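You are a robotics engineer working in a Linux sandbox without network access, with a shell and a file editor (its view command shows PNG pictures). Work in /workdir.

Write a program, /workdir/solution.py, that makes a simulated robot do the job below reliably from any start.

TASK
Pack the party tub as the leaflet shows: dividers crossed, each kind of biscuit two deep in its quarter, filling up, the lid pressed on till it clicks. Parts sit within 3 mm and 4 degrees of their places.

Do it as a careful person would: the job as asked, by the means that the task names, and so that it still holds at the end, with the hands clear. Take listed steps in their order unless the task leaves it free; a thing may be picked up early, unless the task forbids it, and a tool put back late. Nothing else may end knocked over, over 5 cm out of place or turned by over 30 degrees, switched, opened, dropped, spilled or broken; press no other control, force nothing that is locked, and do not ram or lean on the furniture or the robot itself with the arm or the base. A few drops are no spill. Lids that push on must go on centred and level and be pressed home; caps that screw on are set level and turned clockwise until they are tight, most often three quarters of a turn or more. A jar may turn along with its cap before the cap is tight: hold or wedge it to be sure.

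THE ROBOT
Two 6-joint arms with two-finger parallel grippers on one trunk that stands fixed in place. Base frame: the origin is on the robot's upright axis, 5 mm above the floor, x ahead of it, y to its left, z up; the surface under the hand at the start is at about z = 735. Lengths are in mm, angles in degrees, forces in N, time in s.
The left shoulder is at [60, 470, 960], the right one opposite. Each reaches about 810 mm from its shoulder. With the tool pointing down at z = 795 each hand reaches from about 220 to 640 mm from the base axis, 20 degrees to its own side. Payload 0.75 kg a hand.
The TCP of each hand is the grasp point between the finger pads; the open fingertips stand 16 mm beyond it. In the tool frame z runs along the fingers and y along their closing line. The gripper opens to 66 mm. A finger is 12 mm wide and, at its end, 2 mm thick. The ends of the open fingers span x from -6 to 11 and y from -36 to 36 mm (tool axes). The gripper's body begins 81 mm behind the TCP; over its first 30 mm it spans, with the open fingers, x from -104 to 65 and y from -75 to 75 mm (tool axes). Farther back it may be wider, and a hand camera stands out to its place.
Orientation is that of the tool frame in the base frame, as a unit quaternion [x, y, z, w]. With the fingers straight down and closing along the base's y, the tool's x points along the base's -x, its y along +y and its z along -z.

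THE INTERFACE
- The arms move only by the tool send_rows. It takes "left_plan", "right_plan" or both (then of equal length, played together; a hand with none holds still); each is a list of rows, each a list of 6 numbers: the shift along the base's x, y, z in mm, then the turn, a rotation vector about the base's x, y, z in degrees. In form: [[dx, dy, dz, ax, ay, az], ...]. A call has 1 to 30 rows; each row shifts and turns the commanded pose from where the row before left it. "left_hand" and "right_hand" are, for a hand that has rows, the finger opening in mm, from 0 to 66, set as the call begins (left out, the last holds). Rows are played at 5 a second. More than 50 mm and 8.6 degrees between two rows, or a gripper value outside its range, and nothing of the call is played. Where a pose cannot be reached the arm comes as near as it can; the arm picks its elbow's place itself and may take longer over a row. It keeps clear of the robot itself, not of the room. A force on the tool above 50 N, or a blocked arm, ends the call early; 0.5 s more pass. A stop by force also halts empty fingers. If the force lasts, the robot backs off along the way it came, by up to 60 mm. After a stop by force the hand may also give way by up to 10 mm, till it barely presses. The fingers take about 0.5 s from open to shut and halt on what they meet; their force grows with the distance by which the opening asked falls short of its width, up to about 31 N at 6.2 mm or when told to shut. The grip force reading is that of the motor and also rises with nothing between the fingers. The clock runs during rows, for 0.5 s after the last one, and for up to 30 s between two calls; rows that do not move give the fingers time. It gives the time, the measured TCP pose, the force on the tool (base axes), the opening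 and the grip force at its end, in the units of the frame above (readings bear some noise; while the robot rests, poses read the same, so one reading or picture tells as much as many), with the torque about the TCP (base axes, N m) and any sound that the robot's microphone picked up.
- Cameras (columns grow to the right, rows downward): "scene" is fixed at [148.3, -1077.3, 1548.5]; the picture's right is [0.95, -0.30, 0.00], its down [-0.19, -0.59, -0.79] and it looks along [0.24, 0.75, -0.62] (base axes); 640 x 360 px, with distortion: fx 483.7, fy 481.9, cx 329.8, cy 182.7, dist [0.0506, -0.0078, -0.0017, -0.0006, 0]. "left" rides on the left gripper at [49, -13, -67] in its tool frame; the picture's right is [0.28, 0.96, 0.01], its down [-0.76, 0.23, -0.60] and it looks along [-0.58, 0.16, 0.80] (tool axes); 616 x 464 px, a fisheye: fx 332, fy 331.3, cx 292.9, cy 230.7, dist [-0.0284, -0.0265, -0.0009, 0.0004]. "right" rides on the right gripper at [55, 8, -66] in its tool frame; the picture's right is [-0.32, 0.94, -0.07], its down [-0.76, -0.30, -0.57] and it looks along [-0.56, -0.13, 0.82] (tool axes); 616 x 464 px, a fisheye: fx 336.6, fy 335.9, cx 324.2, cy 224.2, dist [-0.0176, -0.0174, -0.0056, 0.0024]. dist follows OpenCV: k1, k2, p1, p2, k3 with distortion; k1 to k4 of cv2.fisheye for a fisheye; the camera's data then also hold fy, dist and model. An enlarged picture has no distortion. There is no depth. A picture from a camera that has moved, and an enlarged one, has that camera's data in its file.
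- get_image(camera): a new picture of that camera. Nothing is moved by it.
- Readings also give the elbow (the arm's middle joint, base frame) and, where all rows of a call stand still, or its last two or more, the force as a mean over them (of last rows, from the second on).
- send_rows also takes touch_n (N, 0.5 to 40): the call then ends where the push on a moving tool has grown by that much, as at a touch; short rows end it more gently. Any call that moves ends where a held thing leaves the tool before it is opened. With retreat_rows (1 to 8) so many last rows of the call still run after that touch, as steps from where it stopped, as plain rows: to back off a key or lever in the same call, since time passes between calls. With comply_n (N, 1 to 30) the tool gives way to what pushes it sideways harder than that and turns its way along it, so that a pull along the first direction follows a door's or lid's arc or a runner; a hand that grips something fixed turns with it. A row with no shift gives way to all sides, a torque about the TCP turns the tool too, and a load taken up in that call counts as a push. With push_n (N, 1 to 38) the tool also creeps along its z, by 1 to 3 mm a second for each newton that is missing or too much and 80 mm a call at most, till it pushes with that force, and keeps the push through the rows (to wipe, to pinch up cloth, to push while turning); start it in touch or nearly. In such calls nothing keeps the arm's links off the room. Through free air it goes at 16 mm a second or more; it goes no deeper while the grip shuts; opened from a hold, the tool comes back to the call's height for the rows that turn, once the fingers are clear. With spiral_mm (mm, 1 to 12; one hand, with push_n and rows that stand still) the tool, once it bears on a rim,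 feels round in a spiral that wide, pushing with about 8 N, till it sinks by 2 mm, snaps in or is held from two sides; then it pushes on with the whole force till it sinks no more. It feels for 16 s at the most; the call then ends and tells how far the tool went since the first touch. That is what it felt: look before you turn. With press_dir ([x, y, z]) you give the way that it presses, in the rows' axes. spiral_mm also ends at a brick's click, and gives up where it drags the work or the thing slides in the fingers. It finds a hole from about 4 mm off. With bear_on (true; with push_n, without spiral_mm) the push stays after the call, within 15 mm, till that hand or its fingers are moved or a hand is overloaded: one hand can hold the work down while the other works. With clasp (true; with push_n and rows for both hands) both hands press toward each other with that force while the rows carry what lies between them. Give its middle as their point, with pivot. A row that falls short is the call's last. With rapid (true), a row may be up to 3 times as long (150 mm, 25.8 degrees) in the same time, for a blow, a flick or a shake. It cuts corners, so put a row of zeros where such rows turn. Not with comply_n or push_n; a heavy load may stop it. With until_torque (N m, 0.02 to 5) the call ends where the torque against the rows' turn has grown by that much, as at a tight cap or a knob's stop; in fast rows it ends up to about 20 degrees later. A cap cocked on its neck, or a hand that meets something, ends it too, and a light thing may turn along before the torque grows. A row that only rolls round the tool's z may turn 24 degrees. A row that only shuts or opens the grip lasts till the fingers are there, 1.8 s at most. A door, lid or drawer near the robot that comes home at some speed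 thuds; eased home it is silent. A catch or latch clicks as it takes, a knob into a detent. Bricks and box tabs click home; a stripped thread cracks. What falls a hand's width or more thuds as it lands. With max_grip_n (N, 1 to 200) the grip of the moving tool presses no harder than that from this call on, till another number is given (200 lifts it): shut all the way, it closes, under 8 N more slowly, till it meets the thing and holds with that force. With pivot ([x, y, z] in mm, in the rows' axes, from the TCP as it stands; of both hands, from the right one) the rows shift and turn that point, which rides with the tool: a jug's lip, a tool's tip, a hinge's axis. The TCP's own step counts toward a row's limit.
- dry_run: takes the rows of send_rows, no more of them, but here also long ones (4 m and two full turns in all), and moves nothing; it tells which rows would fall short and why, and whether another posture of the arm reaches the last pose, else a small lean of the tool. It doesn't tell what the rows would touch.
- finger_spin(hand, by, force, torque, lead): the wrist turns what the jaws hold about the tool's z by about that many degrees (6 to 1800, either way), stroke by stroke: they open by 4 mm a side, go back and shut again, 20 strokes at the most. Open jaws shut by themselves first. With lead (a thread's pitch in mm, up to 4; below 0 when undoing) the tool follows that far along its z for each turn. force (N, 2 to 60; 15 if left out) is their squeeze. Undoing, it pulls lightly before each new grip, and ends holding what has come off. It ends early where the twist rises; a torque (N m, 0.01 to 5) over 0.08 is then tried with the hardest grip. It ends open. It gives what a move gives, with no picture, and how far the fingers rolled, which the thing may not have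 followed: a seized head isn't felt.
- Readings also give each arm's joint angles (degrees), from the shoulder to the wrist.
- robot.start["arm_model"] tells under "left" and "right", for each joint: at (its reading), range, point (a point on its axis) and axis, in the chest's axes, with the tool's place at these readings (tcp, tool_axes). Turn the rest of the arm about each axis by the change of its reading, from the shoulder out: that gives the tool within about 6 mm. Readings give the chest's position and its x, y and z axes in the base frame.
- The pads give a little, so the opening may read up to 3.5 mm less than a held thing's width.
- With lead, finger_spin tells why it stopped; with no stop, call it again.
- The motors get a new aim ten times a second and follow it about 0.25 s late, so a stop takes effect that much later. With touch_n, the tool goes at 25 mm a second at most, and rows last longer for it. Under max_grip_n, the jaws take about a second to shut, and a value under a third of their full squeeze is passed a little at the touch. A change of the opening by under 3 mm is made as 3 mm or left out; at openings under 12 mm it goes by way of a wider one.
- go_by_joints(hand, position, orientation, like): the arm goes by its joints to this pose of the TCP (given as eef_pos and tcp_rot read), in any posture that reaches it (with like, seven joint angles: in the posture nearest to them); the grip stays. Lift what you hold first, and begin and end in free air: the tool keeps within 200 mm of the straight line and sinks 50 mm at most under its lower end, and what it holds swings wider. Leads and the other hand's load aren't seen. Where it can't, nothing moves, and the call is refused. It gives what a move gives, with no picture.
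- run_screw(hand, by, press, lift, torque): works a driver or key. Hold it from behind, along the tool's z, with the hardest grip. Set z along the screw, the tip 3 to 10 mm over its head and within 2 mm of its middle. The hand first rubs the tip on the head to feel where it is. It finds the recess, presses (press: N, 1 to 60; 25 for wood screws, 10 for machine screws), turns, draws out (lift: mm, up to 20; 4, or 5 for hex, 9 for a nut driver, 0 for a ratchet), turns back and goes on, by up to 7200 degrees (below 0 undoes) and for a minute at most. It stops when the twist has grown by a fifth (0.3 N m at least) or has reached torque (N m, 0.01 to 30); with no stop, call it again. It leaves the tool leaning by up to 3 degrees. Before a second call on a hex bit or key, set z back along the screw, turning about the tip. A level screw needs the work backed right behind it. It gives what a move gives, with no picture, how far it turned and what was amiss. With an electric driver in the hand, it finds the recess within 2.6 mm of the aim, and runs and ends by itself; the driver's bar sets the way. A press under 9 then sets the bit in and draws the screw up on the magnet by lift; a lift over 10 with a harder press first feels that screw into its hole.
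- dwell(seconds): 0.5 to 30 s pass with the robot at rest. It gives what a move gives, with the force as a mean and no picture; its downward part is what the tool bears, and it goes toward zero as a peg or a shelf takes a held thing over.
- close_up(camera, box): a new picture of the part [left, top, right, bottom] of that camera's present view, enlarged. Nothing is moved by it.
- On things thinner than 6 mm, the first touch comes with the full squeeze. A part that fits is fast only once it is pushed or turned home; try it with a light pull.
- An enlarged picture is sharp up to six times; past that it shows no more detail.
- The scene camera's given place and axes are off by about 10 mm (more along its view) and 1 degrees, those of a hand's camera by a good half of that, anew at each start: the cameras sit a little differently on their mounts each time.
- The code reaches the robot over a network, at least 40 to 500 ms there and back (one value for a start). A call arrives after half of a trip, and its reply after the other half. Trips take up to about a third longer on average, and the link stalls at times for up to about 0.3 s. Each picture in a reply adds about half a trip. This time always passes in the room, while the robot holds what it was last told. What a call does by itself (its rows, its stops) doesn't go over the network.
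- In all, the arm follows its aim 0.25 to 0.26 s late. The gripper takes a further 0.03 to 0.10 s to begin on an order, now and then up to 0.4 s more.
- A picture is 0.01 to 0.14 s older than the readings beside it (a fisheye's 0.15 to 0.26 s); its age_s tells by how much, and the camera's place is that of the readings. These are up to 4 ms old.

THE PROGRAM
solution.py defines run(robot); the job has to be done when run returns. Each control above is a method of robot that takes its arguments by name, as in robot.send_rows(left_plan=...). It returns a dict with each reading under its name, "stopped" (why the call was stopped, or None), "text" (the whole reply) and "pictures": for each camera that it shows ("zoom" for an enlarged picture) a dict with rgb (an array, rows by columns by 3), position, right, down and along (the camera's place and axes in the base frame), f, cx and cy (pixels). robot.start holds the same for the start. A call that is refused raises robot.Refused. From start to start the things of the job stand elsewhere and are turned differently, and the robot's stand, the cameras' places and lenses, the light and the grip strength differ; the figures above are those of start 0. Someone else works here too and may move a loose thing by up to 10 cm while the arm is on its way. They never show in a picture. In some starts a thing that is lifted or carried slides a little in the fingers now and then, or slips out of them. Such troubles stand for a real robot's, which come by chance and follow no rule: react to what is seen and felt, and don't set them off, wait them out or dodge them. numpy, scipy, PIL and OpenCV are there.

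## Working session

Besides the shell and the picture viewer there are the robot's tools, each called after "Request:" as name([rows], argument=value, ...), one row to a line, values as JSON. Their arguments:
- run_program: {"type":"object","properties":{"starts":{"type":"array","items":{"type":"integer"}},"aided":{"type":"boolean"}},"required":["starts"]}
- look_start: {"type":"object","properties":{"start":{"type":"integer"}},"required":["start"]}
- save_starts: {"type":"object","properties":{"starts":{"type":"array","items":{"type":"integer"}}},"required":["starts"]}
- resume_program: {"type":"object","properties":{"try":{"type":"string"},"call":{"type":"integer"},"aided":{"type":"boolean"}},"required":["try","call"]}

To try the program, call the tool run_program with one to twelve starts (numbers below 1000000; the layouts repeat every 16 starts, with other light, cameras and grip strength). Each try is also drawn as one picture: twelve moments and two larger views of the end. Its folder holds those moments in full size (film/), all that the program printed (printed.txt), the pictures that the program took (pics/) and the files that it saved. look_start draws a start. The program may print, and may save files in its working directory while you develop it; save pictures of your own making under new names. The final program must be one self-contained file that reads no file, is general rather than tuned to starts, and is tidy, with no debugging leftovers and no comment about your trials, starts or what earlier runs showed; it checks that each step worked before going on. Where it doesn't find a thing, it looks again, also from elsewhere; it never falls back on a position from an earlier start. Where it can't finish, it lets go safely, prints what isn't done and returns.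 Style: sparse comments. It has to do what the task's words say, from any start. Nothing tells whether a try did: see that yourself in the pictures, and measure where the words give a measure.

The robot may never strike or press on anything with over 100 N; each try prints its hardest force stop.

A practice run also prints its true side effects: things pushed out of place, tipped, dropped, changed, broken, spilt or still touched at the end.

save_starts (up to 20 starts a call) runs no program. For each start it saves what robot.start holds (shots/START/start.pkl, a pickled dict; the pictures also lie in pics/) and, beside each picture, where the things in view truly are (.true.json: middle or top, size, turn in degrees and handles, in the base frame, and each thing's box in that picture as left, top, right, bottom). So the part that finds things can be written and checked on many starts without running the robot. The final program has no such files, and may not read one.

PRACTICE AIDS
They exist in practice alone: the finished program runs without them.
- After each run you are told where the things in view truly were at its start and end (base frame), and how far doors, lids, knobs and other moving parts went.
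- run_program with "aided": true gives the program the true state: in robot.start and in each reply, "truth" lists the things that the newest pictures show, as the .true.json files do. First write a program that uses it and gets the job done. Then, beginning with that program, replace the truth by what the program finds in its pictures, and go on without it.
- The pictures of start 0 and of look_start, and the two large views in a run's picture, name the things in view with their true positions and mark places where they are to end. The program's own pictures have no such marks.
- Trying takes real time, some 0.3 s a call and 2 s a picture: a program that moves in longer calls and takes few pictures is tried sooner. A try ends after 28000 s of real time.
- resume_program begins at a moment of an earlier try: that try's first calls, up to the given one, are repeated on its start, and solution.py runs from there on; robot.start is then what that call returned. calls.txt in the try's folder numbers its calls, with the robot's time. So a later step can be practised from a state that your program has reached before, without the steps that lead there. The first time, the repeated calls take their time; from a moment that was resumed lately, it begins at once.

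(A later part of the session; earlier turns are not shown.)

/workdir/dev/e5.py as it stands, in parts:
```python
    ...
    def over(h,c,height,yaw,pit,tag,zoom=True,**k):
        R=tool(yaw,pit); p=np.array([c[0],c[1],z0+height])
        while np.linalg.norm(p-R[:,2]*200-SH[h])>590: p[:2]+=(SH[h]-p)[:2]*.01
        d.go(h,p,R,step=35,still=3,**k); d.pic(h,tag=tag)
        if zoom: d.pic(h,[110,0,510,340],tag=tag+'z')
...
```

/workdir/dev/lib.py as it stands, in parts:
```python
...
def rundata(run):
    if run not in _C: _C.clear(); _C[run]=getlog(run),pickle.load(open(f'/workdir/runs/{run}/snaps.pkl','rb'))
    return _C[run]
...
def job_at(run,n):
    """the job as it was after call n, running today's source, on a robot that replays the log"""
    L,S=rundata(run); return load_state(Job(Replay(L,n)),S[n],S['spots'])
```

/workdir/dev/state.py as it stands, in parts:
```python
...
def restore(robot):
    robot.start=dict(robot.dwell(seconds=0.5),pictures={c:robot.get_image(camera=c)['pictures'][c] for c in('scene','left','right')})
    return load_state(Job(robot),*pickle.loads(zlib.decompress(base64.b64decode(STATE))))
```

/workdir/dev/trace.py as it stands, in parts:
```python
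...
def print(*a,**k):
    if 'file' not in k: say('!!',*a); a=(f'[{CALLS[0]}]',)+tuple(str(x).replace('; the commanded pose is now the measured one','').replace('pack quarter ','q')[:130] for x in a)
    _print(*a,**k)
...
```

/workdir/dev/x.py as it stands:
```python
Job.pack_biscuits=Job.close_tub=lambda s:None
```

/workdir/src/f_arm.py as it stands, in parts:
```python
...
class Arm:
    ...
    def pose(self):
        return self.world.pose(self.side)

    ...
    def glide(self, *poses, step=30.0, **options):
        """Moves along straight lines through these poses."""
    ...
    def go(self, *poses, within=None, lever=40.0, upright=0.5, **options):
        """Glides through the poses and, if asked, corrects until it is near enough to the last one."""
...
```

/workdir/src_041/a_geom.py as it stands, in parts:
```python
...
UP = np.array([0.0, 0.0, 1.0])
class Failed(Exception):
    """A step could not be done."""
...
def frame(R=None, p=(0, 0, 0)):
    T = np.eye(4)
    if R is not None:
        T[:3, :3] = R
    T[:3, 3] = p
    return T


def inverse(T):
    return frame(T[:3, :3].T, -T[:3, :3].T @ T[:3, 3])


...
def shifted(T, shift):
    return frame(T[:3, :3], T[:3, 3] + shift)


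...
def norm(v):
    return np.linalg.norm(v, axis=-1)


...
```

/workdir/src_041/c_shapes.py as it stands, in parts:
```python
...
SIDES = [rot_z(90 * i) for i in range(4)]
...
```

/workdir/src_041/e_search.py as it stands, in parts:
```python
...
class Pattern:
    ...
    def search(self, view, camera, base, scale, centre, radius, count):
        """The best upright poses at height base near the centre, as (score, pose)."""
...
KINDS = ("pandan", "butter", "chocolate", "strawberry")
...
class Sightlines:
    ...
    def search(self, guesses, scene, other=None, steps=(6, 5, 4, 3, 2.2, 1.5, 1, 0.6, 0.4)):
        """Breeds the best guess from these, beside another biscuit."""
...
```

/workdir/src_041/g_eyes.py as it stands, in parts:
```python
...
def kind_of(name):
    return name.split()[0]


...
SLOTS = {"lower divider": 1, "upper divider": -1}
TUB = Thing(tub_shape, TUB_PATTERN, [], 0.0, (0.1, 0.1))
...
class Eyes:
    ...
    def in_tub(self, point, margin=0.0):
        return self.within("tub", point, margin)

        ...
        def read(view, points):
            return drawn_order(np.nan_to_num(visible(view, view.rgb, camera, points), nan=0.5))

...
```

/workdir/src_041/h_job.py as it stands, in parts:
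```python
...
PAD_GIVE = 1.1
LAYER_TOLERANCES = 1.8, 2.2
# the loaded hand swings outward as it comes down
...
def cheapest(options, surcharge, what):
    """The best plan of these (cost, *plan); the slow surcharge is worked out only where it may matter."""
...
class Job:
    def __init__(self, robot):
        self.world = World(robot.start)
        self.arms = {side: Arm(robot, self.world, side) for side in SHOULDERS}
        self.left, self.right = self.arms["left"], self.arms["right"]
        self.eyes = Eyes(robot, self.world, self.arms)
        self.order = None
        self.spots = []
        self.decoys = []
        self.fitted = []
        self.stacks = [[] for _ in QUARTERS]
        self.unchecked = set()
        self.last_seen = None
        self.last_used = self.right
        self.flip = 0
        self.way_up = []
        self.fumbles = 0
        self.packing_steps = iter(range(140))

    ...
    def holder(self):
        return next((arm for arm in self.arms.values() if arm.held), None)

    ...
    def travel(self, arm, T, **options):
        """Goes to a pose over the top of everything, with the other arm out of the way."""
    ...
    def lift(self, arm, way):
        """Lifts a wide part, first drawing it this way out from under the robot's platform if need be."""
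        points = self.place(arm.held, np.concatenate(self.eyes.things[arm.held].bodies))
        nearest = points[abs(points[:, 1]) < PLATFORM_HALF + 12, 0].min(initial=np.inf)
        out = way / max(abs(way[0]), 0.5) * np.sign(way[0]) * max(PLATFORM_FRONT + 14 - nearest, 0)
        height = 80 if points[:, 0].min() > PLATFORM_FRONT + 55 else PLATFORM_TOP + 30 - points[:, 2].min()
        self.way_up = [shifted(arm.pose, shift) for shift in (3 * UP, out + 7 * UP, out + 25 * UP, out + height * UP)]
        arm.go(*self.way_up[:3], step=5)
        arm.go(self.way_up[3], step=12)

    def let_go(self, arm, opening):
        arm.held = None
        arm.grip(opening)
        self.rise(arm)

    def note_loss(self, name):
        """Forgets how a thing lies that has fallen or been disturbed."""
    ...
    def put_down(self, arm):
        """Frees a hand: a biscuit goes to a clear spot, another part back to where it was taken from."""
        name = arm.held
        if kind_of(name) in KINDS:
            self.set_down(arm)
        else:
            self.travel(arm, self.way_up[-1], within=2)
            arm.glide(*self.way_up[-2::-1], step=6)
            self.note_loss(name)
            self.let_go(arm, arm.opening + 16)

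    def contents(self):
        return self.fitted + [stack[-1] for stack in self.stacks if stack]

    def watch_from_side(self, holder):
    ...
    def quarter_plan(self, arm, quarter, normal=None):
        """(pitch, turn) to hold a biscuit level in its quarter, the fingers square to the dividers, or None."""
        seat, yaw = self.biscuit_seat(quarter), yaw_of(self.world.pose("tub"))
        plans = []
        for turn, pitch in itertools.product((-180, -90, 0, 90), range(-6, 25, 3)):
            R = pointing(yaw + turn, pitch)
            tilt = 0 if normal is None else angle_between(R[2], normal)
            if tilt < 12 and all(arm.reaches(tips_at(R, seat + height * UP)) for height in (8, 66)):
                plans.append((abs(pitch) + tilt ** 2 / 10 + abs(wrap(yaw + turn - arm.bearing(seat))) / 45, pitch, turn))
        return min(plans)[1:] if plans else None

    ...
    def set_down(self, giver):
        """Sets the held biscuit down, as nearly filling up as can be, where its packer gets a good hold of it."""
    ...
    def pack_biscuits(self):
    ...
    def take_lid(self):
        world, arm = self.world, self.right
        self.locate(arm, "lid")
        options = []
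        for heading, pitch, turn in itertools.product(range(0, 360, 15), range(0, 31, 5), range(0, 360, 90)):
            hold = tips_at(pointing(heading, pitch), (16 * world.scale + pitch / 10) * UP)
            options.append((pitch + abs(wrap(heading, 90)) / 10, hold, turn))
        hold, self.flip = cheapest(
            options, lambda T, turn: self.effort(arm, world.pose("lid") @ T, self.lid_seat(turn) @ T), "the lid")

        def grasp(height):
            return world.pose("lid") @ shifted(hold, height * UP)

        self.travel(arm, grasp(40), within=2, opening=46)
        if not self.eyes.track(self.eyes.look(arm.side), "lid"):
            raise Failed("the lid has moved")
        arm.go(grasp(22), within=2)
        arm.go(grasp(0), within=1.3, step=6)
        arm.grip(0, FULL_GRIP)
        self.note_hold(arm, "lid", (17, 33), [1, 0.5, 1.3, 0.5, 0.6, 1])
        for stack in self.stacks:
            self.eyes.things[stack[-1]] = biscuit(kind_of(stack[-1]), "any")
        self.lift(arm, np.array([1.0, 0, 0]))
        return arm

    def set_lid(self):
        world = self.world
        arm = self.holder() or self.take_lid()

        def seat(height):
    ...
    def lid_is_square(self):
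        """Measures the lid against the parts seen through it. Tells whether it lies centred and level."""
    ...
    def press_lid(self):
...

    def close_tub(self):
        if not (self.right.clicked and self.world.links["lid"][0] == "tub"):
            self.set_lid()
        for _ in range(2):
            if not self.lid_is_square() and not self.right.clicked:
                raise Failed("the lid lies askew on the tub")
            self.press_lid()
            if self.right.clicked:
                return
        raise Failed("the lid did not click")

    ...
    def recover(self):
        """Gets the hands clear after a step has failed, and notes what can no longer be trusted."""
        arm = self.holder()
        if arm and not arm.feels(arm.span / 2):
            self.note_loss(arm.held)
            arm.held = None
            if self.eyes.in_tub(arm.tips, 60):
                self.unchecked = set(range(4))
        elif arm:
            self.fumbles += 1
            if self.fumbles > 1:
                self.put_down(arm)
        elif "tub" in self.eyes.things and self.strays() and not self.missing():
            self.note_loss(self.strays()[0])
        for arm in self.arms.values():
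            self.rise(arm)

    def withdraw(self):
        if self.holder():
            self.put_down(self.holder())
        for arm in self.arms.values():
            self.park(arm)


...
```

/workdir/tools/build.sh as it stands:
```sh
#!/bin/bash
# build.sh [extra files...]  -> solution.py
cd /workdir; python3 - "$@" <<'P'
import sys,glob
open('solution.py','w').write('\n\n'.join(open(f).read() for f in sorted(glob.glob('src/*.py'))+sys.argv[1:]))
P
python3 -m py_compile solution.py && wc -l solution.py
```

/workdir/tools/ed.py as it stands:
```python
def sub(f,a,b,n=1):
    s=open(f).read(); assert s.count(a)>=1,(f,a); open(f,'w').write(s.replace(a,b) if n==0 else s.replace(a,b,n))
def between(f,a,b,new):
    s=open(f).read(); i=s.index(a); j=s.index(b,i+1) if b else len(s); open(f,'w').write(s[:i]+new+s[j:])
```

View /workdir/view/a.png

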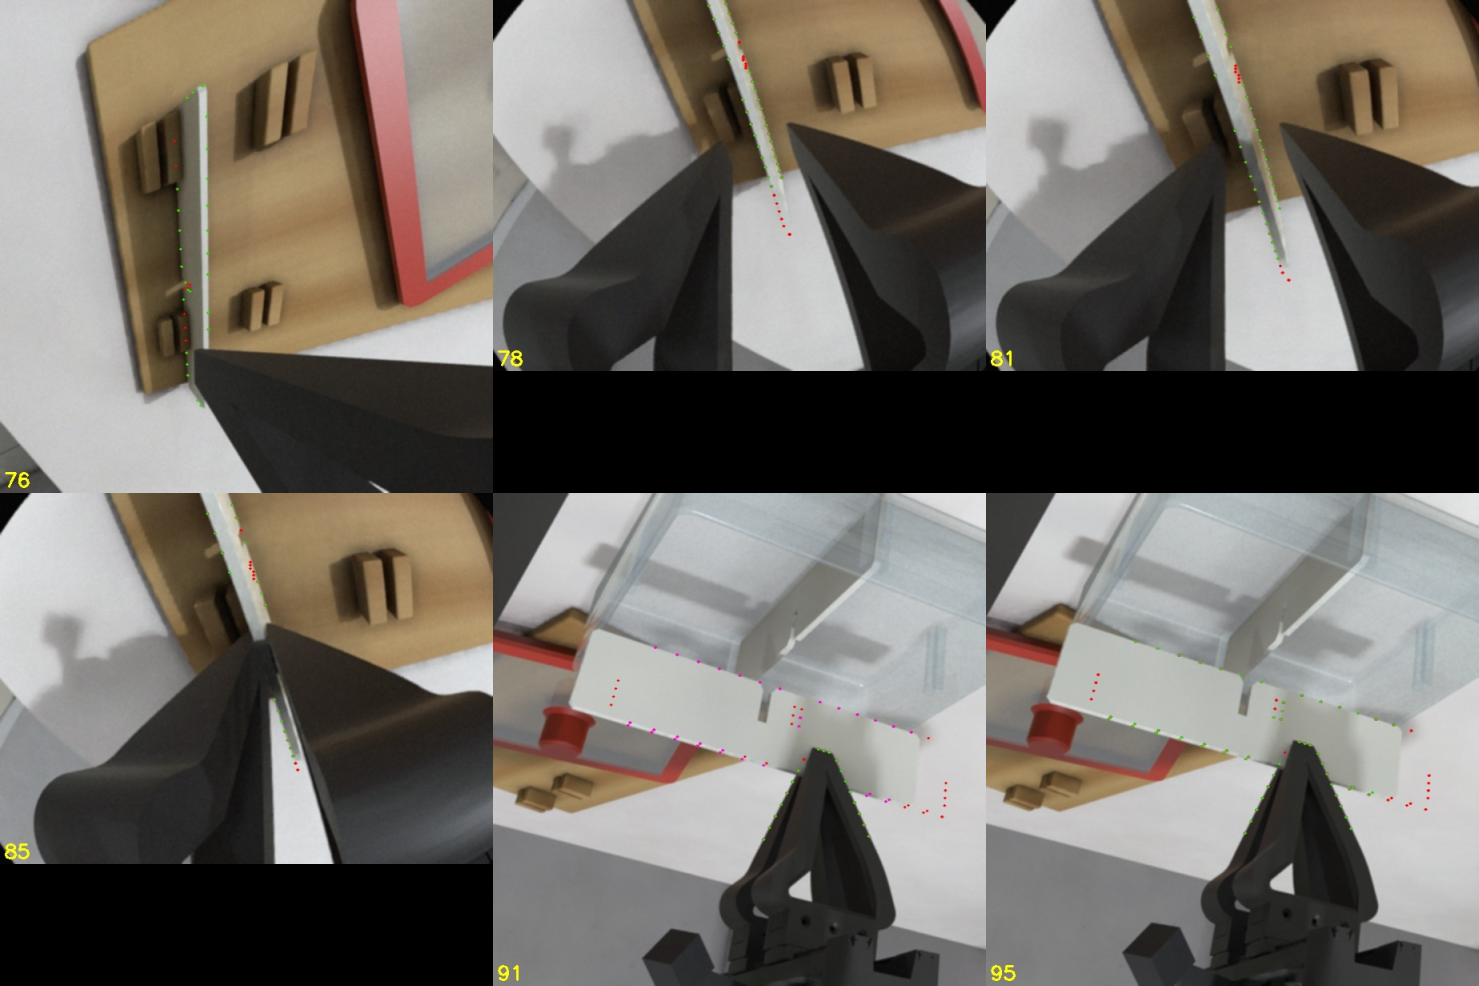

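```bash
cd /workdir && grep -E "==|TUB est" runs/041_start85/trace.txt | sed -n '/check_quarter/,+2p' | tail -3 | cut -c1-150; sed -i 's/== check_quarter (\\d)\\n(?:/== check_quarter (\\d)\\n.*\\n(?:/' dev/u1.py; export OMP_NUM_THREADS=1 OPENBLAS_NUM_THREADS=1; python3 dev/u1.py 037_start{79,76,73,74,75,77,78,80,81,82} 041_start{85,88,89,90,91,92,93,94}
```

```text
[455] == check_quarter 3
[455] == look_into_tub left
[457]    TUB est bu [-0.0  0.2]; st [-0.7  0.9]; ch [0.9 0.4]; pa [ 0.3 -1.2] | true pa z15 [-0.2 -1.5] t0; pa z4 [-1.1 -1.1] t0; ch z15 [0.7 0.3] t0;
79 294 bu False 0 0 before [-0.2  0.0] after [-0.2  0.0] true [ 0.2  0.3] ray [-0.1 -0.1]
79 348 st False 0 0 before [ 0.3 -1.4] after [ 0.3 -1.4] true [-0.0 -1.8] ray [-0.1  0.1]
79 714 ch False 0 2 before [-0.6 -1.0] after [-0.6 -1.0] true [-0.5 -1.3] ray [-0.2 -0.0]
76 315 bu False 0 0 before [-0.7 -0.6] after [-0.7 -0.6] true [-0.6 -0.4] ray [-0.0 -0.1]
76 342 st False 0 0 before [ 0.2 -0.1] after [ 0.2 -0.1] true [ 0.4  0.4] ray [-0.0  0.1]
76 400 pa False 0 0 before [-0.3 -0.1] after [-0.3 -0.1] true [ 0.6  0.4] ray [-0.2  0.0]
76 453 ch False 0 0 before [-0.7 -0.3] after [-0.7 -0.3] true [-1.4  0.6] ray [-0.2 -0.1]
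73 331 bu False 0 0 before [ 1.5 -0.3] after [ 1.5 -0.3] true [ 1.0  0.5] ray [-0.1 -0.1]
73 361 st False 0 0 before [ 0.3 -0.5] after [ 0.3 -0.5] true [ 0.6  0.2] ray [-0.1  0.1]
73 417 ch False 0 1 before [ 0.6 -0.0] after [ 0.6 -0.0] true [-0.2  0.6] ray [-0.2  0.1]
73 449 pa False 2 7 before [-0.6  0.2] after [-0.6  0.2] true [-1.7  0.7] ray [-0.2 -0.0]
74 300 bu False 0 0 before [ 0.6  0.2] after [ 0.6  0.2] true [ 0.4  0.3] ray [-0.1 -0.0]
74 354 st False 0 0 before [-0.8 -0.1] after [-0.8 -0.1] true [-1.2  0.7] ray [-0.0  0.1]
74 450 ch False 3 8 before [-0.0 -0.0] after [-0.0 -0.0] true [-0.6  0.0] ray [-0.2 -0.0]
75 267 bu False 0 0 before [-0.2 -0.4] after [-0.2 -0.4] true [-0.6 -0.2] ray [-0.1 -0.1]
75 301 st False 0 0 before [-0.2  1.0] after [-0.2  1.0] true [-0.2  1.4] ray [-0.1  0.0]
75 362 pa False 1 6 before [-0.2  0.1] after [-0.2  0.1] true [-0.6  0.9] ray [-0.2  0.1]
75 418 ch False 0 0 before [ 0.0  0.1] after [ 0.0  0.1] true [-1.1  0.4] ray [-0.2 -0.1]
77 405 bu False 0 2 before [-0.9 -1.5] after [-0.9 -1.5] true [ 0.2 -1.5] ray [-0.0 -0.1]
77 459 st False 0 0 before [-0.7 -0.2] after [-0.7 -0.2] true [-0.5 -0.7] ray [-0.0  0.0]
77 515 ch False 2 7 before [ 0.1  1.4] after [ 0.1  1.4] true [-0.3  0.5] ray [-0.1  0.0]
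77 569 pa False 0 0 before [ 0.0  0.3] after [ 0.0  0.3] true [ 0.5 -0.3] ray [-0.1  0.0]
78 281 bu False 0 0 before [-0.2 -1.6] after [-0.2 -1.6] true [ 0.2 -2.2] ray [ 0.1  0.0]
78 336 st False 0 0 before [-0.1  0.1] after [-0.1  0.1] true [ 0.2  0.2] ray [-0.1  0.0]
78 394 pa False 0 2 before [-0.5 -0.4] after [-0.5 -0.4] true [-1.2  0.2] ray [-0.2  0.0]
80 291 bu False 0 0 before [ 0.2 -0.9] after [ 0.2 -0.9] true [ 0.3 -1.5] ray [ 0.1  0.0]
80 344 st False 0 0 before [-0.3  1.4] after [-0.3  1.4] true [ 0.4  1.1] ray [-0.0 -0.0]
80 398 ch False 0 0 before [-0.1  0.5] after [-0.1  0.5] true [-0.1  0.5] ray [-0.1 -0.0]
80 451 pa False 0 0 before [-0.6  0.7] after [-0.6  0.7] true [-1.7  0.7] ray [-0.1  0.0]
81 231 bu False 0 0 before [ 1.3  0.4] after [ 1.3  0.4] true [ 1.6 -0.0] ray [-0.0 -0.1]
81 283 st False 0 0 before [ 0.0  1.0] after [ 0.0  1.0] true [ 0.1  0.6] ray [-0.0  0.1]
81 310 ch False 0 0 before [ 0.2  0.7] after [ 0.2  0.7] true [ 0.3  1.2] ray [-0.1  0.1]
81 337 ch False 0 0 before [ 0.0  0.7] after [ 0.0  0.7] true [ 0.3  1.2] ray [-0.1  0.1]
81 364 pa False 1 6 before [-0.1 -0.5] after [-0.1 -0.5] true [-0.1 -0.6] ray [-0.2 -0.0]
82 325 bu False 0 0 before [ 0.4  1.0] after [ 0.4  1.0] true [ 0.8  0.4] ray [-0.1 -0.1]
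82 358 st False 0 0 before [ 1.6 -0.5] after [ 1.6 -0.5] true [ 1.7 -0.0] ray [-0.1  0.1]
82 440 pa False 0 0 before [ 0.5 -0.1] after [ 0.5 -0.1] true [ 0.4 -0.8] ray [-0.2 -0.0]
85 305 bu False 0 0 before [-0.7 -0.2] after [-0.7 -0.2] true [-0.7 -0.3] ray [ 0.2 -0.0]
85 361 st False 0 1 before [ 0.5  0.6] after [ 0.5  0.6] true [-0.2  0.6] ray [ 0.0  0.2]
85 421 ch False 0 0 before [-0.1  0.0] after [-0.1  0.0] true [-0.6 -0.2] ray [ 0.0  0.1]
88 320 bu False 0 0 before [ 0.8  0.0] after [ 0.8  0.0] true [ 0.5  0.1] ray [-0.1 -0.0]
88 347 st False 0 0 before [ 0.9  0.5] after [ 0.9  0.5] true [ 1.1  1.1] ray [-0.0  0.1]
88 403 ch False 0 5 before [-0.7  0.1] after [-0.7  0.1] true [-1.5  0.2] ray [-0.1  0.1]
88 461 pa False 0 0 before [-0.3 -1.1] after [-0.3 -1.1] true [-0.2 -1.5] ray [-0.1  0.1]
89 332 bu False 0 0 before [ 1.3  0.6] after [ 1.3  0.6] true [ 2.2 -0.4] ray [-0.1 -0.1]
89 359 st False 0 0 before [ 0.8 -1.2] after [ 0.8 -1.2] true [ 0.7 -0.8] ray [-0.1  0.1]
89 417 ch False 0 0 before [-0.6 -0.5] after [-0.6 -0.5] true [-1.0 -0.5] ray [-0.2  0.1]
90 296 bu False 0 0 before [-1.9 -0.2] after [-1.9 -0.2] true [-1.9  0.1] ray [-0.0 -0.0]
90 366 bu False 0 0 before [ 0.5  0.6] after [ 0.5  0.6] true [ 0.7  1.2] ray [-0.1 -0.0]
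90 418 st False 0 0 before [ 1.2 -0.5] after [ 1.2 -0.5] true [ 1.0  0.9] ray [-0.0  0.1]
90 480 pa False 0 0 before [-0.8  0.2] after [-0.8  0.2] true [-1.3  0.1] ray [-0.1  0.1]
90 541 ch False 0 0 before [ 0.2  0.5] after [ 0.2  0.5] true [-0.3  0.9] ray [-0.2 -0.0]
91 272 bu False 0 0 before [ 0.0 -0.9] after [ 0.0 -0.9] true [ 0.2 -0.5] ray [-0.1 -0.1]
91 301 st False 0 0 before [-0.4 -0.5] after [-0.4 -0.5] true [-1.5 -0.1] ray [-0.1  0.0]
91 365 pa False 0 0 before [-1.0 -0.9] after [-1.0 -0.9] true [-2.2  0.1] ray [-0.2  0.1]
91 423 ch False 0 0 before [-1.1 -1.3] after [-1.1 -1.3] true [-2.3 -1.6] ray [-0.2 -0.1]
91 449 ch False 0 5 before [-1.2 -1.1] after [-1.2 -1.1] true [-2.3 -1.6] ray [-0.2 -0.1]
92 339 bu False 0 0 before [ 1.2  0.3] after [ 1.2  0.3] true [ 1.1  0.3] ray [-0.1 -0.1]
92 369 st False 0 0 before [ 0.7  1.0] after [ 0.7  1.0] true [ 0.7  1.1] ray [-0.1  0.1]
92 428 pa False 4 7 before [ 0.9  0.5] after [ 0.9  0.5] true [-0.1  0.6] ray [-0.2  0.1]
92 486 ch False 1 8 before [-1.0 -0.4] after [-1.0 -0.4] true [-0.6 -0.1] ray [-0.2 -0.0]
93 392 bu False 0 0 before [ 0.3  0.7] after [ 0.3  0.7] true [ 0.1  1.2] ray [-0.1 -0.0]
93 449 st False 2 4 before [-0.0  0.4] after [-0.0  0.4] true [-0.2  1.1] ray [-0.1  0.1]
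93 505 ch False 0 4 before [ 1.5  0.6] after [ 1.5  0.6] true [ 0.9  0.8] ray [-0.2  0.1]
93 561 pa False 0 0 before [ 0.9 -0.6] after [ 0.9 -0.6] true [ 0.2 -0.1] ray [-0.1  0.1]
94 294 bu False 0 0 before [ 0.1  0.5] after [ 0.1  0.5] true [ 0.2 -0.2] ray [ 0.1 -0.0]
94 390 st False 0 0 before [ 0.8  1.2] after [ 0.8  1.2] true [ 0.2  1.2] ray [-0.0 -0.0]
94 447 pa False 0 6 before [-0.5  0.5] after [-0.5  0.5] true [-1.2  0.2] ray [-0.1  0.0]
94 478 ch False 0 0 before [-1.0 -0.6] after [-1.0 -0.6] true [-1.2 -1.2] ray [-0.3  0.2]
94 508 ch False 0 3 before [-0.9 -0.8] after [-0.9 -0.8] true [-1.2 -1.2] ray [-0.1 -0.1]
79 before [ 0.52  0.50] after [ 0.51  0.50] upper [ 0.48  0.51] after-before [ 0.15  0.11] along ray 0.029144733393151476
```

```bash
cd /workdir && cat > dev/u2.py <<'E'
import re,glob,numpy as np
np.set_printoptions(precision=2,suppress=True)
R=[];P=[]
v=lambda s:np.array(s.split(),float)
for d in sorted(glob.glob('runs/03[567]_*')+glob.glob('runs/04[1-9]_*')):
    tr=open(d+'/trace.txt').read(); place=None
    for m in re.finditer(r'PLACE (\w\w) (\w) L (\d) \[(.*?)\] tilt (\d+) pitch (-?\d+)|== check_quarter (\d)\n.*look_into_tub (\w).*\n(?:(?!.*==).*\n)*?\[(\d+)\]    TUB est (.*)\| true(.*)',tr):
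        if m[1]: place=m; continue
        if not place: continue
        k=place[1]; e=re.search(k+r' \[(.*?)\](\??)',m[10]); t=sorted(re.findall(k+r' z(\d+) \[(.*?)\]',m[11]),key=lambda a:int(a[0]))
        if e and not e[2] and t: R.append([int(m[7]),m[8]=='l',int(place[3]),*v(e[1]),*v(t[-1][1]),int(place[5]),*v(place[4])])
        place=None
R=np.array(R); print(len(R))
for q in range(4):
    for L in (0,1):
        A=R[(R[:,0]==q)&(R[:,2]==L)&(R[:,1]==0)]; print('q',q,'L',L,len(A),'true-est',(A[:,5:7]-A[:,3:5]).mean(0),(A[:,5:7]-A[:,3:5]).std(0),'true',np.median(A[:,5:7],0))
for L in (0,1):
  for a,b in ((0,2),(2,4),(4,6),(6,8),(8,20)):
    A=R[(R[:,7]>=a)&(R[:,7]<b)&(R[:,2]==L)]
    if len(A): print('L',L,'tilt',a,b,len(A),'est err pct',np.percentile(np.hypot(*A[:,3:5].T),[50,80,95]))
E
python3 dev/u2.py
```

```text
275
q 0 L 0 24 true-est [ 0.08 -0.05] [0.48 0.56] true [0.4  0.05]
q 0 L 1 28 true-est [ 0.08 -0.01] [0.49 0.45] true [0.3  0.45]
q 1 L 0 32 true-est [-0.27  0.32] [0.42 0.4 ] true [0.2 0.5]
q 1 L 1 35 true-est [0.04 0.45] [0.54 0.51] true [0.4 0.7]
q 2 L 0 31 true-est [-0.47  0.28] [0.45 0.4 ] true [-0.6  0.4]
q 2 L 1 36 true-est [-0.3   0.28] [0.45 0.44] true [-0.4  0.2]
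q 3 L 0 26 true-est [-0.24 -0.03] [0.46 0.44] true [-0.4 -0.4]
q 3 L 1 30 true-est [-0.31  0.01] [0.47 0.42] true [-0.15 -0.25]
L 0 tilt 0 2 26 est err pct [0.95 1.22 1.61]
L 0 tilt 2 4 79 est err pct [0.89 1.43 2.12]
L 0 tilt 4 6 12 est err pct [0.7  1.45 1.78]
L 0 tilt 6 8 11 est err pct [0.98 1.55 1.8 ]
L 0 tilt 8 20 1 est err pct [1.12 1.12 1.12]
L 1 tilt 0 2 114 est err pct [1.12 1.82 2.67]
L 1 tilt 2 4 8 est err pct [0.89 1.55 3.27]
L 1 tilt 4 6 10 est err pct [1.12 2.43 3.62]
L 1 tilt 6 8 13 est err pct [1.2  2.06 3.33]
L 1 tilt 8 20 1 est err pct [1.32 1.32 1.32]
```

```bash
cd /workdir && python3 - <<'E'
import sys; sys.path.insert(0,'tools')
from ed import *
f='src/h_job.py'
sub(f,"LAYER_TOLERANCES = 1.8, 2.2","LAYER_TOLERANCES = 1.8, 2.0")
sub(f,"            if tilt < 12 and all(arm.reaches","            if tilt < 12 - 4 * len(self.stacks[quarter]) and all(arm.reaches")
sub(f,"        self.way_up = []\n","        self.ways_up = {}\n")
between(f,"        self.way_up = [shifted","    def let_go(",'''        shifts = 3 * UP, out + 7 * UP, out + 25 * UP, out + height * UP
        self.ways_up.setdefault(arm.held, [shifted(self.world.pose(arm.held), shift) for shift in shifts])
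        *low, high = (shifted(arm.pose, shift) for shift in shifts)
        arm.go(*low, step=5)
        arm.go(high, step=12)

''')
between(f,"        name = arm.held\n        if kind_of(name) in KINDS:\n            self.set_down","    def contents(",'''        name = arm.held
        if kind_of(name) in KINDS:
            return self.set_down(arm)
        holds = [frame(R) @ inverse(self.world.pose(name, arm.side)) for R in SIDES[::1 + (name in SLOTS)]]
        high, *low = cheapest([(0, *(T @ hold for T in self.ways_up[name][::-1])) for hold in holds],
                              partial(self.effort, arm), f"the place of the {name}")
        self.travel(arm, high, within=2)
        arm.glide(*low, step=6)
        self.note_loss(name)
        self.let_go(arm, arm.opening + 16)

''')
sub(f,"another part back to where it was taken from","another part back to where it first stood")
sub(f,'''        self.lift(arm, np.array([1.0, 0, 0]))
        return arm

    def set_lid(self):
        world = self.world
        arm = self.holder() or self.take_lid()
''','''        self.lift(arm, np.array([1.0, 0, 0]))

    def set_lid(self):
        world, arm = self.world, self.right
''')
between(f,"    def close_tub(self):","        raise Failed(\"the lid did not click\")",'''    def fetch_lid(self):
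        """Takes the lid. If it may have jolted the tub, it is first laid aside and the contents are gone over."""
        if self.unchecked and not self.holder() and self.eyes.in_tub(self.place("lid"), 75):
            self.take_lid()
        if self.unchecked and self.right.held == "lid":
            self.put_down(self.right)
        if self.right.held != "lid":
            self.pack_biscuits()
            self.take_lid()

    def close_tub(self):
        if not (self.right.clicked and self.world.links["lid"][0] == "tub"):
            self.fetch_lid()
            self.set_lid()
        for _ in range(2):
            if not self.lid_is_square() and not self.right.clicked:
                self.unchecked = set(range(4))
                raise Failed("the lid lies askew on the tub")
            self.press_lid()
            if self.right.clicked:
                return
''')
sub(f,'''            self.note_loss(arm.held)
            arm.held = None
            if self.eyes.in_tub(arm.tips, 60):
                self.unchecked = set(range(4))
''','''            if self.eyes.in_tub(arm.tips, 110 if arm.held == "lid" else 60):
                self.unchecked = set(range(4))
            self.note_loss(arm.held)
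            arm.held = None
''')
E
grep -nE "!!|LID est|== (take_lid|set_lid|close_tub)" runs/036_start71/trace.txt | cut -c1-160 | tail -22 | head -12; cat tools/resume.py
```

```text
1756:[756] !! press the lid on: the lid lies askew on the tub
1758:[756] == close_tub
1759:[756] == set_lid
1760:[756] == take_lid
1792:[775]    LID est False [-1.1 -0.9  7.4 -1.9  2.8 -0.0] | true [-3.0 -1.0  7.2] -1.0 4
1793:[775] !! press the lid on: the lid lies askew on the tub
1795:[775] == close_tub
1796:[775] == set_lid
1797:[775] == take_lid
1829:[796]    LID est False [ 0.6 -0.2  6.2 -2.1  2.0 -0.4] | true [-2.0 -1.0  6.2] -1.0 3
1830:[796] !! press the lid on: the lid lies askew on the tub
1832:[796] == close_tub
import sys,base64,pickle,zlib
run,call=sys.argv[1],int(sys.argv[2]); S=pickle.load(open(f'/workdir/runs/{run}/snaps.pkl','rb'))
open('/workdir/dev/state.py','w').write(open('/workdir/dev/revive.py').read()+f'''
import pickle,base64,zlib
STATE={base64.b64encode(zlib.compress(pickle.dumps((S[call],S['spots']))))!r}
def restore(robot):
    robot.start=dict(robot.dwell(seconds=0.5),pictures={{c:robot.get_image(camera=c)['pictures'][c] for c in('scene','left','right')}})
    return load_state(Job(robot),*pickle.loads(zlib.decompress(base64.b64decode(STATE))))
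''')
S=pickle.loads(zlib.decompress(S[call])); print(S['job']['stacks'],S['loose'],[a['held'] for a in S['arms'].values()])
```

```bash
cd /workdir && python3 - <<'E'
import sys; sys.path.insert(0,'tools')
from ed import *
f='src/h_job.py'
sub(f,'''not self.holder() and self.eyes.in_tub(self.place("lid"), 75):''','''not self.holder() and norm(self.place("lid") - self.ways_up["lid"][0][:3, 3]) > 30:''')
E
grep -E "!!|LID est|== (take_lid|recover)" runs/036_start71/trace.txt | cut -c1-130 | grep -A8 -m1 take_lid; python3 - <<'E'
exec(open('/workdir/dev/lib.py').read())
L,S=rundata('036_start71'); print([n for n in S if n!='spots' and 680<n<720])
E
```

```text
[683] == take_lid
[694] !! press the lid on: the right arm was stopped: stopped in row 8 (right hand): the held thing left the tool; the commanded p
[694] == recover
[694] == take_lid
[716]    LID est False [-0.4 -0.4  7.0 -2.1  2.6 -0.1] | true [-3.0 -1.0  6.2] -2.0 3
[716] !! press the lid on: the lid lies askew on the tub
[716] == recover
[716] == take_lid
[735]    LID est False [ 0.1  0.1  6.6 -2.1  2.3 -0.0] | true [-2.0 -1.0  6.2] -2.0 3
[681, 682, 683, 684, 685, 686, 687, 691, 693, 694, 695, 696, 698, 699, 702, 704, 705, 706, 707, 708, 709, 710, 715, 716, 717, 718, 719]
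```

```bash
cd /workdir && python3 tools/resume.py 036_start71 694 && python3 - <<'E'
exec(open('/workdir/dev/lib.py').read())
j=job_at('036_start71',687); T=j.world.pose('lid')
open('dev/x.py','w').write(f'''
def run(robot):
    job=restore(robot); T=np.array({T.tolist()}); job.ways_up={{'lid':[shifted(T,h*UP) for h in (3,7,25,80)]}}
    for i in range(6):
        try: job.recover(); job.close_tub(); break
        except Failed as p: print(p)
    job.withdraw()
''')
E
tools/build.sh dev/state.py dev/x.py dev/trace.py
```

```text
[['butter biscuit 9', 'butter biscuit 11'], ['strawberry biscuit 10', 'strawberry biscuit 7'], ['chocolate biscuit 6', 'chocolate biscuit 12'], ['pandan biscuit 4', 'pandan biscuit 3']] set() [None, None]
2473 solution.py
```

Request:
resume_program(try="036_start71", call=694, aided=true)

```text
start 71: the program ran to its end; ended at 1562 s after 238 calls; force stops 0; side effects: none; picture: runs/042_start71/film.png
truly, at the start (base frame, mm): party tub middle [374.0, -251.0, 769.0], turned -99.0 degrees; tub divider middle [292.0, -584.0, 770.0], turned 180.0 degrees; tub divider middle [301.0, -615.0, 770.0], turned 172.0 degrees; pandan biscuit middle [314.0, 183.0, 756.0], turned -94.0 degrees; pandan biscuit middle [366.0, 27.0, 756.0], turned 0.0 degrees; chocolate biscuit middle [302.0, -23.0, 756.0], turned 72.0 degrees; chocolate biscuit middle [304.0, 127.0, 756.0], turned 37.0 degrees; strawberry biscuit middle [302.0, 36.0, 756.0], turned 152.0 degrees; strawberry biscuit middle [379.0, -41.0, 756.0], turned -111.0 degrees; butter biscuit middle [363.0, 202.0, 756.0], turned 7.0 degrees; butter biscuit middle [388.0, 87.0, 756.0], turned 157.0 degrees; tub lid middle [292.0, -463.0, 769.0], turned -161.0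 degrees; biscuit tray middle [335.0, 72.0, 752.0], turned -90.0 degrees; lower bearing block middle [484.0, 176.0, 756.0], turned -102.0 degrees; lower bearing block middle [410.0, 283.0, 756.0], turned -80.0 degrees; middle bearing block middle [543.0, 129.0, 768.0], turned -116.0 degrees
truly, at the end (base frame, mm): party tub middle [380.0, -248.0, 769.0], turned -96.0 degrees; tub divider middle [380.0, -248.0, 767.0], turned -96.0 degrees; tub divider middle [380.0, -248.0, 767.0], turned 174.0 degrees; pandan biscuit middle [421.0, -215.0, 768.0], turned 140.0 degrees; pandan biscuit middle [420.0, -217.0, 756.0], turned -57.0 degrees; chocolate biscuit middle [412.0, -288.0, 756.0], turned -2.0 degrees; chocolate biscuit middle [413.0, -288.0, 767.0], turned -176.0 degrees; strawberry biscuit middle [338.0, -281.0, 767.0], turned -100.0 degrees; butter biscuit middle [347.0, -209.0, 768.0], turned 104.0 degrees; butter biscuit middle [347.0, -208.0, 756.0], turned 115.0 degrees; tub lid middle [380.0, -248.0, 799.0], turned -96.0 degrees; lid board middle [291.0, -521.0, 756.0], turned -90.0 degrees; handwheel roller middle [451.0, 652.0, 785.0], turned -93.0 degrees; lower bearing block middle [410.0, 283.0, 756.0], turned -80.0 degrees; roller rest middle [498.0, 665.0, 767.0], turned -93.0 degrees; plain roller middle [546.0, 656.0, 785.0], turned -93.0 degrees
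```

```bash
cd /workdir && grep -E "!!|LID est|TUB est|PLACE|== (take_lid|put_down|drag|sort_out)" runs/042_start71/trace.txt | sed 's/ t0//g' | cut -c1-260; python3 tools/score.py 042_start71
```

```text
[4] == take_lid
[14] == put_down right
[20]    TUB est bu [-0.6 -1.6]; st [0.4 0.8]?; ch [ 0.0 -0.6]?; pa [ 0.2 -0.2]? | true pa z15 [-1.4 -2.0]; pa z4 [ 0.6 -1.8]; ch z4 [-3.7 -1.8]; ch z15 [-3.6 -2.8]; st z15 [-2.5  0.6]; st z4 [-3.5  0.5]; bu z15 [ 0.0 -1.6]
[22]    TUB est bu [-0.7 -1.6]; st [-2.7  0.3]; ch [ 0.0 -0.6]?; pa [ 0.2 -0.5] | true pa z15 [-1.4 -2.0]; pa z4 [ 0.6 -1.8]; ch z4 [-3.7 -1.8]; ch z15 [-3.6 -2.8]; st z15 [-2.5  0.6]; bu z15 [ 0.0 -1.6]; bu z4 [-0.1 -0.6]
[22] == sort_out strawberry biscuit 7
[39]    TUB est bu [-0.7 -1.6]?; st [-3.3 -0.7]; ch [-0.0 -0.6]?; pa [ 0.2 -0.5]? | true pa z15 [-1.4 -2.0]; ch z4 [-3.7 -1.8]; ch z15 [-3.6 -2.8]; st z106 [-23.0  -2.0] t4; st z4 [-3.5  0.5]; bu z15 [ 0.0 -1.6]
[46] == sort_out strawberry biscuit 10
[46] == drag strawberry biscuit 10
[55]    TUB est bu [-0.7 -1.7]; st [-0.7  0.6]; ch [-0.0 -0.6]?; pa [ 0.3 -0.7] | true pa z15 [-1.3 -3.0]; pa z4 [ 0.7 -2.8]; ch z4 [-3.6 -2.8]; ch z15 [-3.5 -3.8]; st z3 [-0.4 -0.2]; bu z15 [ 0.1 -2.6]; bu z4 [ 0.0 -1.6]
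[57]    TUB est bu [-0.7 -1.7]; st [-0.8  0.5]; ch [-3.5 -2.6]; pa [ 0.1 -0.9] | true pa z15 [-1.3 -3.0]; pa z4 [ 0.7 -2.8]; ch z4 [-3.6 -2.8]; ch z15 [-3.5 -3.8]; st z3 [-0.4 -0.2]; bu z15 [ 0.1 -2.6]; bu z4 [ 0.0 -1.6]
[57] == sort_out chocolate biscuit 12
[75]    TUB est bu [-0.7 -1.7]; st [-0.8  0.5]; ch [-3.6 -2.4]; pa [ 0.1 -0.9]? | true pa z15 [-1.3 -3.0]; ch z4 [-4.6 -2.9]; ch z101 [30.9  1.6] t7; st z3 [-0.4 -0.2]; bu z15 [ 0.1 -2.6]
[82] == sort_out chocolate biscuit 6
[82] == drag chocolate biscuit 6
[92]    TUB est bu [-0.7 -1.8]; st [-0.8  0.4]; ch [-0.2  0.4]; pa [-0.0 -1.0] | true pa z15 [-2.3 -3.1]; pa z4 [-0.3 -2.9]; ch z4 [-1.8 -0.6]; st z3 [-1.4 -0.3]; bu z15 [-0.8 -2.7]; bu z4 [-1.0 -1.7]
[94]    TUB est bu [-0.7 -1.8]; st [-0.9  0.4]; ch [-0.3  0.3]; pa [-1.0 -2.4] | true pa z15 [-2.3 -3.1]; ch z4 [-1.8 -0.6]; st z3 [-1.4 -0.3]; bu z15 [-0.8 -2.7]; bu z4 [-1.0 -1.7]
[94] == sort_out pandan biscuit 3
[111]    TUB est bu [-0.7 -1.9]; st [-0.9  0.4]; ch [-0.3  0.3]; pa [ 0.2 -1.6] | true pa z101 [26.1 47.4] t13; pa z4 [-0.3 -2.9]; ch z4 [-1.8 -0.6]; st z3 [-1.4 -0.3]; bu z15 [-0.8 -2.7]; bu z4 [-1.0 -1.7]
[119]    PLACE pa r L 1 [-0.2  0.7  4.1] tilt 3 pitch 0 room 1.7 toolx [-1.0 -0.0]
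[123]    TUB est bu [-0.7 -1.9]; st [-0.9  0.3]; ch [-0.3  0.3]; pa [0.1 0.2] | true pa z15 [-0.5 -0.9]; pa z4 [-0.3 -2.9]; ch z4 [-1.8 -0.6]; st z3 [-1.4 -0.3]; bu z15 [-0.8 -2.7]; bu z4 [-1.0 -1.7]
[149]    PLACE st r L 1 [0.0 0.7 4.3] tilt 1 pitch 0 room 5.4 toolx [-1.0 -0.0]
[153]    TUB est bu [-0.7 -1.9]; st [ 2.6 -2.5]; ch [-0.3  0.3]; pa [0.1 0.3] | true pa z15 [-0.5 -0.9]; pa z4 [-0.3 -2.9]; ch z4 [-1.8 -0.6]; st z14 [ 1.9 -2.9]; st z3 [-1.4 -0.3]; bu z15 [-0.8 -2.7]; bu z4 [-1.0 -1.7]
[153] == sort_out strawberry biscuit 7
[171]    TUB est bu [-0.7 -1.9]?; st [-0.7 -0.4]; ch [-0.3  0.2]; pa [0.1 0.3] | true pa z15 [-0.5 -0.9]; pa z4 [-0.3 -2.9]; ch z4 [-1.8 -0.6]; st z98 [-26.8  -4.4] t10; st z3 [-1.4 -0.3]; bu z15 [-0.8 -2.7]
[178]    PLACE st r L 1 [-0.8  0.2  4.1] tilt 5 pitch 0 room 4.5 toolx [-1.0  0.0]
[182]    TUB est bu [-0.8 -1.9]; st [-1.1 -1.1]; ch [-0.3  0.2]; pa [0.1 0.3] | true pa z15 [-0.5 -0.9]; pa z4 [-0.3 -2.9]; ch z4 [-1.8 -0.6]; st z14 [-2.3 -1.4]; st z3 [-1.4 -0.3]; bu z15 [-0.8 -2.7]; bu z4 [-1.0 -1.7]
[205]    PLACE ch r L 1 [-0.0  0.6  2.6] tilt 1 pitch 0 room 4.1 toolx [-1.0 -0.0]
[209]    TUB est bu [-0.8 -1.9]; st [-1.0 -1.0]; ch [0.1 0.5]; pa [0.0 0.3] | true pa z15 [-0.5 -0.9]; pa z4 [-0.3 -2.9]; ch z4 [-1.8 -0.6]; ch z15 [-0.8 -0.5]; st z14 [-2.3 -1.4]; st z3 [-1.4 -0.3]; bu z15 [-0.8 -2.7]; bu z4 [-1.0 -1.7]
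[209] == take_lid
[230]    LID est True [ 0.4  0.1  2.1  0.2  0.2 -0.2] | true [0.0 0.0 2.1] -1.0 0
042_start71 div z4 (0.1,-1.0) y0 t0; div z4 (0.1,-1.0) y0 t180; paBL z15 (0.5,-0.8); paBL z4 (-0.3,-2.9)!; chBR z4 (-0.8,-0.5); chBR z15 (0.2,-0.4); stFR z14 (-1.3,-1.3); stFR z3 (-0.4,-0.2); buFL z15 (0.1,-2.6); lid z39 (0.0,0.0) y-1 t0
```

```bash
cd /workdir
cat tools/drops.py; python3 tools/drops.py | tail -32 | cut -c1-130; cat src/e_search.py | sed -n 1,95p
```

```text
import glob,re,collections
ev=collections.defaultdict(set); full=set()
for f in sorted(glob.glob('runs/*/trace.txt')):
    st=int(re.search(r'start(\d+)',f).group(1)) if 'start' in f else -1
    last='?'; n=0; t0=0
    for l in open(f):
        m=re.search(r'\[(\d+)\] +close_on (lid|\w+ \w+)',l)
        if m: last=m.group(2); n+=1; t0=int(m.group(1))
        if 'press_lid' in l: full.add(st)
        if ('STOPPED' in l and 'left the tool' in l) or ('!!' in l and 'has left the fingers' in l):
            ev[st].add((f[5:8],n,last.split()[-1][:3],int(re.search(r'\d+',l).group())-t0))
print(len(full))
for s in sorted(ev): print(s,*['%s:%d:%s+%d'%e for e in sorted(ev[s])[:9]])
53
1 014:0:?+155
2 014:0:?+158
3 014:0:?+88
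8 018:17:lid+2
10 018:12:bis+3
33 022:1:div+4 040:3:div+3
34 021:13:bis+3
36 021:15:bis+5
37 025:0:?+5 025:0:?+10 027:0:?+80 027:0:?+125 027:0:?+167 029:0:?+9 029:0:?+39 029:1:bis+26 029:1:bis+37
47 021:14:bis+3
49 023:7:bis+3 024:12:lid+2
52 034:3:bis+22 034:4:bis+18 034:9:bis+21 034:10:bis+25 034:11:bis+19
56 034:3:bis+18 034:8:bis+24 034:9:bis+19 034:10:bis+47 035:3:bis+19 035:9:bis+18
61 023:27:bis+2 023:29:bis+2 023:71:bis+1 023:72:bis+2 023:109:bis+1 023:127:bis+2 023:134:bis+2 023:183:bis+1
62 035:4:bis+17 035:9:bis+19
65 035:3:bis+19 035:8:bis+18 036:16:bis+11
67 035:4:bis+18 035:16:bis+1 035:16:bis+3
68 035:4:bis+28 035:10:bis+18
69 035:15:bis+2 035:20:bis+1
71 035:10:bis+1 035:21:bis+7 036:13:bis+30 036:21:lid+3
72 035:3:bis+21 035:11:bis+4 036:3:div+3
73 037:13:bis+24
77 037:2:div+33 037:5:bis+31
79 037:5:bis+22
89 041:5:bis+21
92 041:3:bis+33
94 041:5:bis+26 041:9:bis+38
# ---------------------------------------------------------------- searching a picture

TABLE_AREA = np.array([[100.0, -920.0], [800.0, 540.0]])


def around(points, turns):
    return np.concatenate([np.asarray(points, float) @ rot_z(360 * i / turns).T for i in range(turns)])


class Pattern:
    """Probes of three points each: one on the thing, where the channel is high, and two beside it."""

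    def __init__(self, channel, probes, step, yaws, scales=(1.0,)):
        self.channel, self.probes, self.step, self.yaws, self.scales = channel, probes, step, yaws, scales

    def search(self, view, camera, base, scale, centre, radius, count):
        """The best upright poses at height base near the centre, as (score, pose)."""
        low = np.maximum(centre[:2] - radius, TABLE_AREA[0])
        size = np.ceil((np.minimum(centre[:2] + radius, TABLE_AREA[1]) - low) / self.step).astype(int)
        if size.min() < 1:
            return []
        rim = int(1.1 * scale * norm(self.probes[..., :2]).max() / self.step) + 2
        ground = low + (np.moveaxis(np.indices(size + 2 * rim), 0, -1) - rim) * self.step
        image = np.where(view.cover(self.channel) > 0, np.nan, cv2.blur(view.channels[self.channel], (3, 3)))
        levels = {}
        for z in np.unique(self.probes[..., 2]):
            points = np.dstack([ground, np.full(ground.shape[:2], base + z * scale)])
            levels[z] = sample(image, view.project(apply(inverse(camera), points)))
        # one of the two points beside a clear wall may be seen through it
        beside = np.minimum if self.channel == "tint" else np.maximum
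        best, best_yaw = np.zeros(size, np.float32), np.zeros(size)
        for yaw, gain in itertools.product(self.yaws, self.scales):
            cells = np.round(self.probes @ rot_z(yaw).T * scale * gain / self.step).astype(int) + rim
            score = np.zeros(size, np.float32)
            for probe, cell in zip(self.probes, cells):
                on, one, other = (levels[z][i:i + size[0], j:j + size[1]] for z, (i, j, _) in zip(probe[:, 2], cell))
                vote = np.clip(on - beside(one, other), -0.3, 0.5)
                score += cv2.patchNaNs(vote, 0)
            score *= 2 / len(self.probes)
            best_yaw[score > best] = yaw
            best = np.maximum(best, score)
        smooth = cv2.GaussianBlur(best, (0, 0), 0.8)
        found = []
        while len(found) < count and smooth.max() > 0.1:
            i, j = np.unravel_index(smooth.argmax(), smooth.shape)
            found.append((best[i, j], frame(rot_z(best_yaw[i, j]), [*(low + self.step * np.array([i, j])), base])))
            cv2.circle(smooth, (int(j), int(i)), int(20 / self.step), 0, -1)
        return found


TUB_PATTERN = Pattern("tint", around([[[73, y, 23], [89, y, 47], [84, y, 0]] for y in np.linspace(-60, 60, 9)], 4),
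                      3.0, range(0, 90, 5), (0.94, 1.0, 1.06))
LID_PATTERN = Pattern("red", around([[[75, y, 10], [90, y, 10], [60, y, 10]] for y in np.linspace(-55, 55, 6)], 4),
                      3.0, range(0, 90, 5), (0.94, 1.0, 1.06))
DIVIDER_PATTERN = Pattern("pale", around([[[x, 0, 17], [x, 14, 17], [x, -14, 17]] for x in np.linspace(6, 70, 9)], 2),
                          1.5, range(0, 180, 3))
RIDGE_PATTERN = Pattern("shine", around([[[x, 0, 34], [x, 4, 34], [x, -4, 34]] for x in np.linspace(6, 70, 9)], 2),
                        1.0, np.arange(0, 180, 1.5))
BISCUIT_PATTERN = Pattern("colour", around([[[r, 0, 8], [28, 0, 5], [28, 0, 5]] for r in (12, 17)], 12), 2.0, [0])


KINDS = ("pandan", "butter", "chocolate", "strawberry")
# front left, front right, back right, back left: in the tub, and as drawn on the leaflet
QUARTERS = 39.4 * np.array([[-1, 1], [-1, -1], [1, -1], [1, 1]])
DRAWN_ANGLES = np.radians([198, 295, 20, 112])


def hue_of(rgb):
    red, blue = np.log(rgb[..., 0] / rgb[..., 1]), np.log(rgb[..., 2] / rgb[..., 1])
    return np.degrees(np.arctan2(blue, red)), np.hypot(red, blue)


def kind_mask(rgb, kind):
    """From 0 to 1, how much each pixel has the colour of this kind of biscuit."""
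    hue, strength = hue_of(rgb)
    brown = ramp(hue, -68, -56) * ramp(hue, 2, -10) * ramp(rgb[..., 1], 0.5, 0.4)
    low, high = {"pandan": (-142, -91), "butter": (-91, -42), "chocolate": (-70, 5), "strawberry": (-20, 52)}[kind]
    return (ramp(strength, 0.1, 0.26) * ramp(hue, low - 6, low + 6) * ramp(hue, high + 6, high - 6)
            * (brown if kind == "chocolate" else 1 - brown))


def visible(view, image, T, points):
    """Values of an image at points of a frame given in the camera's; NaN where they are covered."""
    pixels = view.project(apply(T, points))
    values = sample(image, pixels)
    values[~(sample(view.hidden, pixels) < 0.5)] = np.nan
    return values


def biscuit_kind(view, T):
    """The kind of the biscuit at this pose, if it has the colour of one and a filling on top."""
    colours = []
    for points in (ring(15, 11, 24), ring(5, 9, 12)):
        values = visible(view, view.rgb, T, points)
        if np.isnan(values).mean() > 0.6:
```

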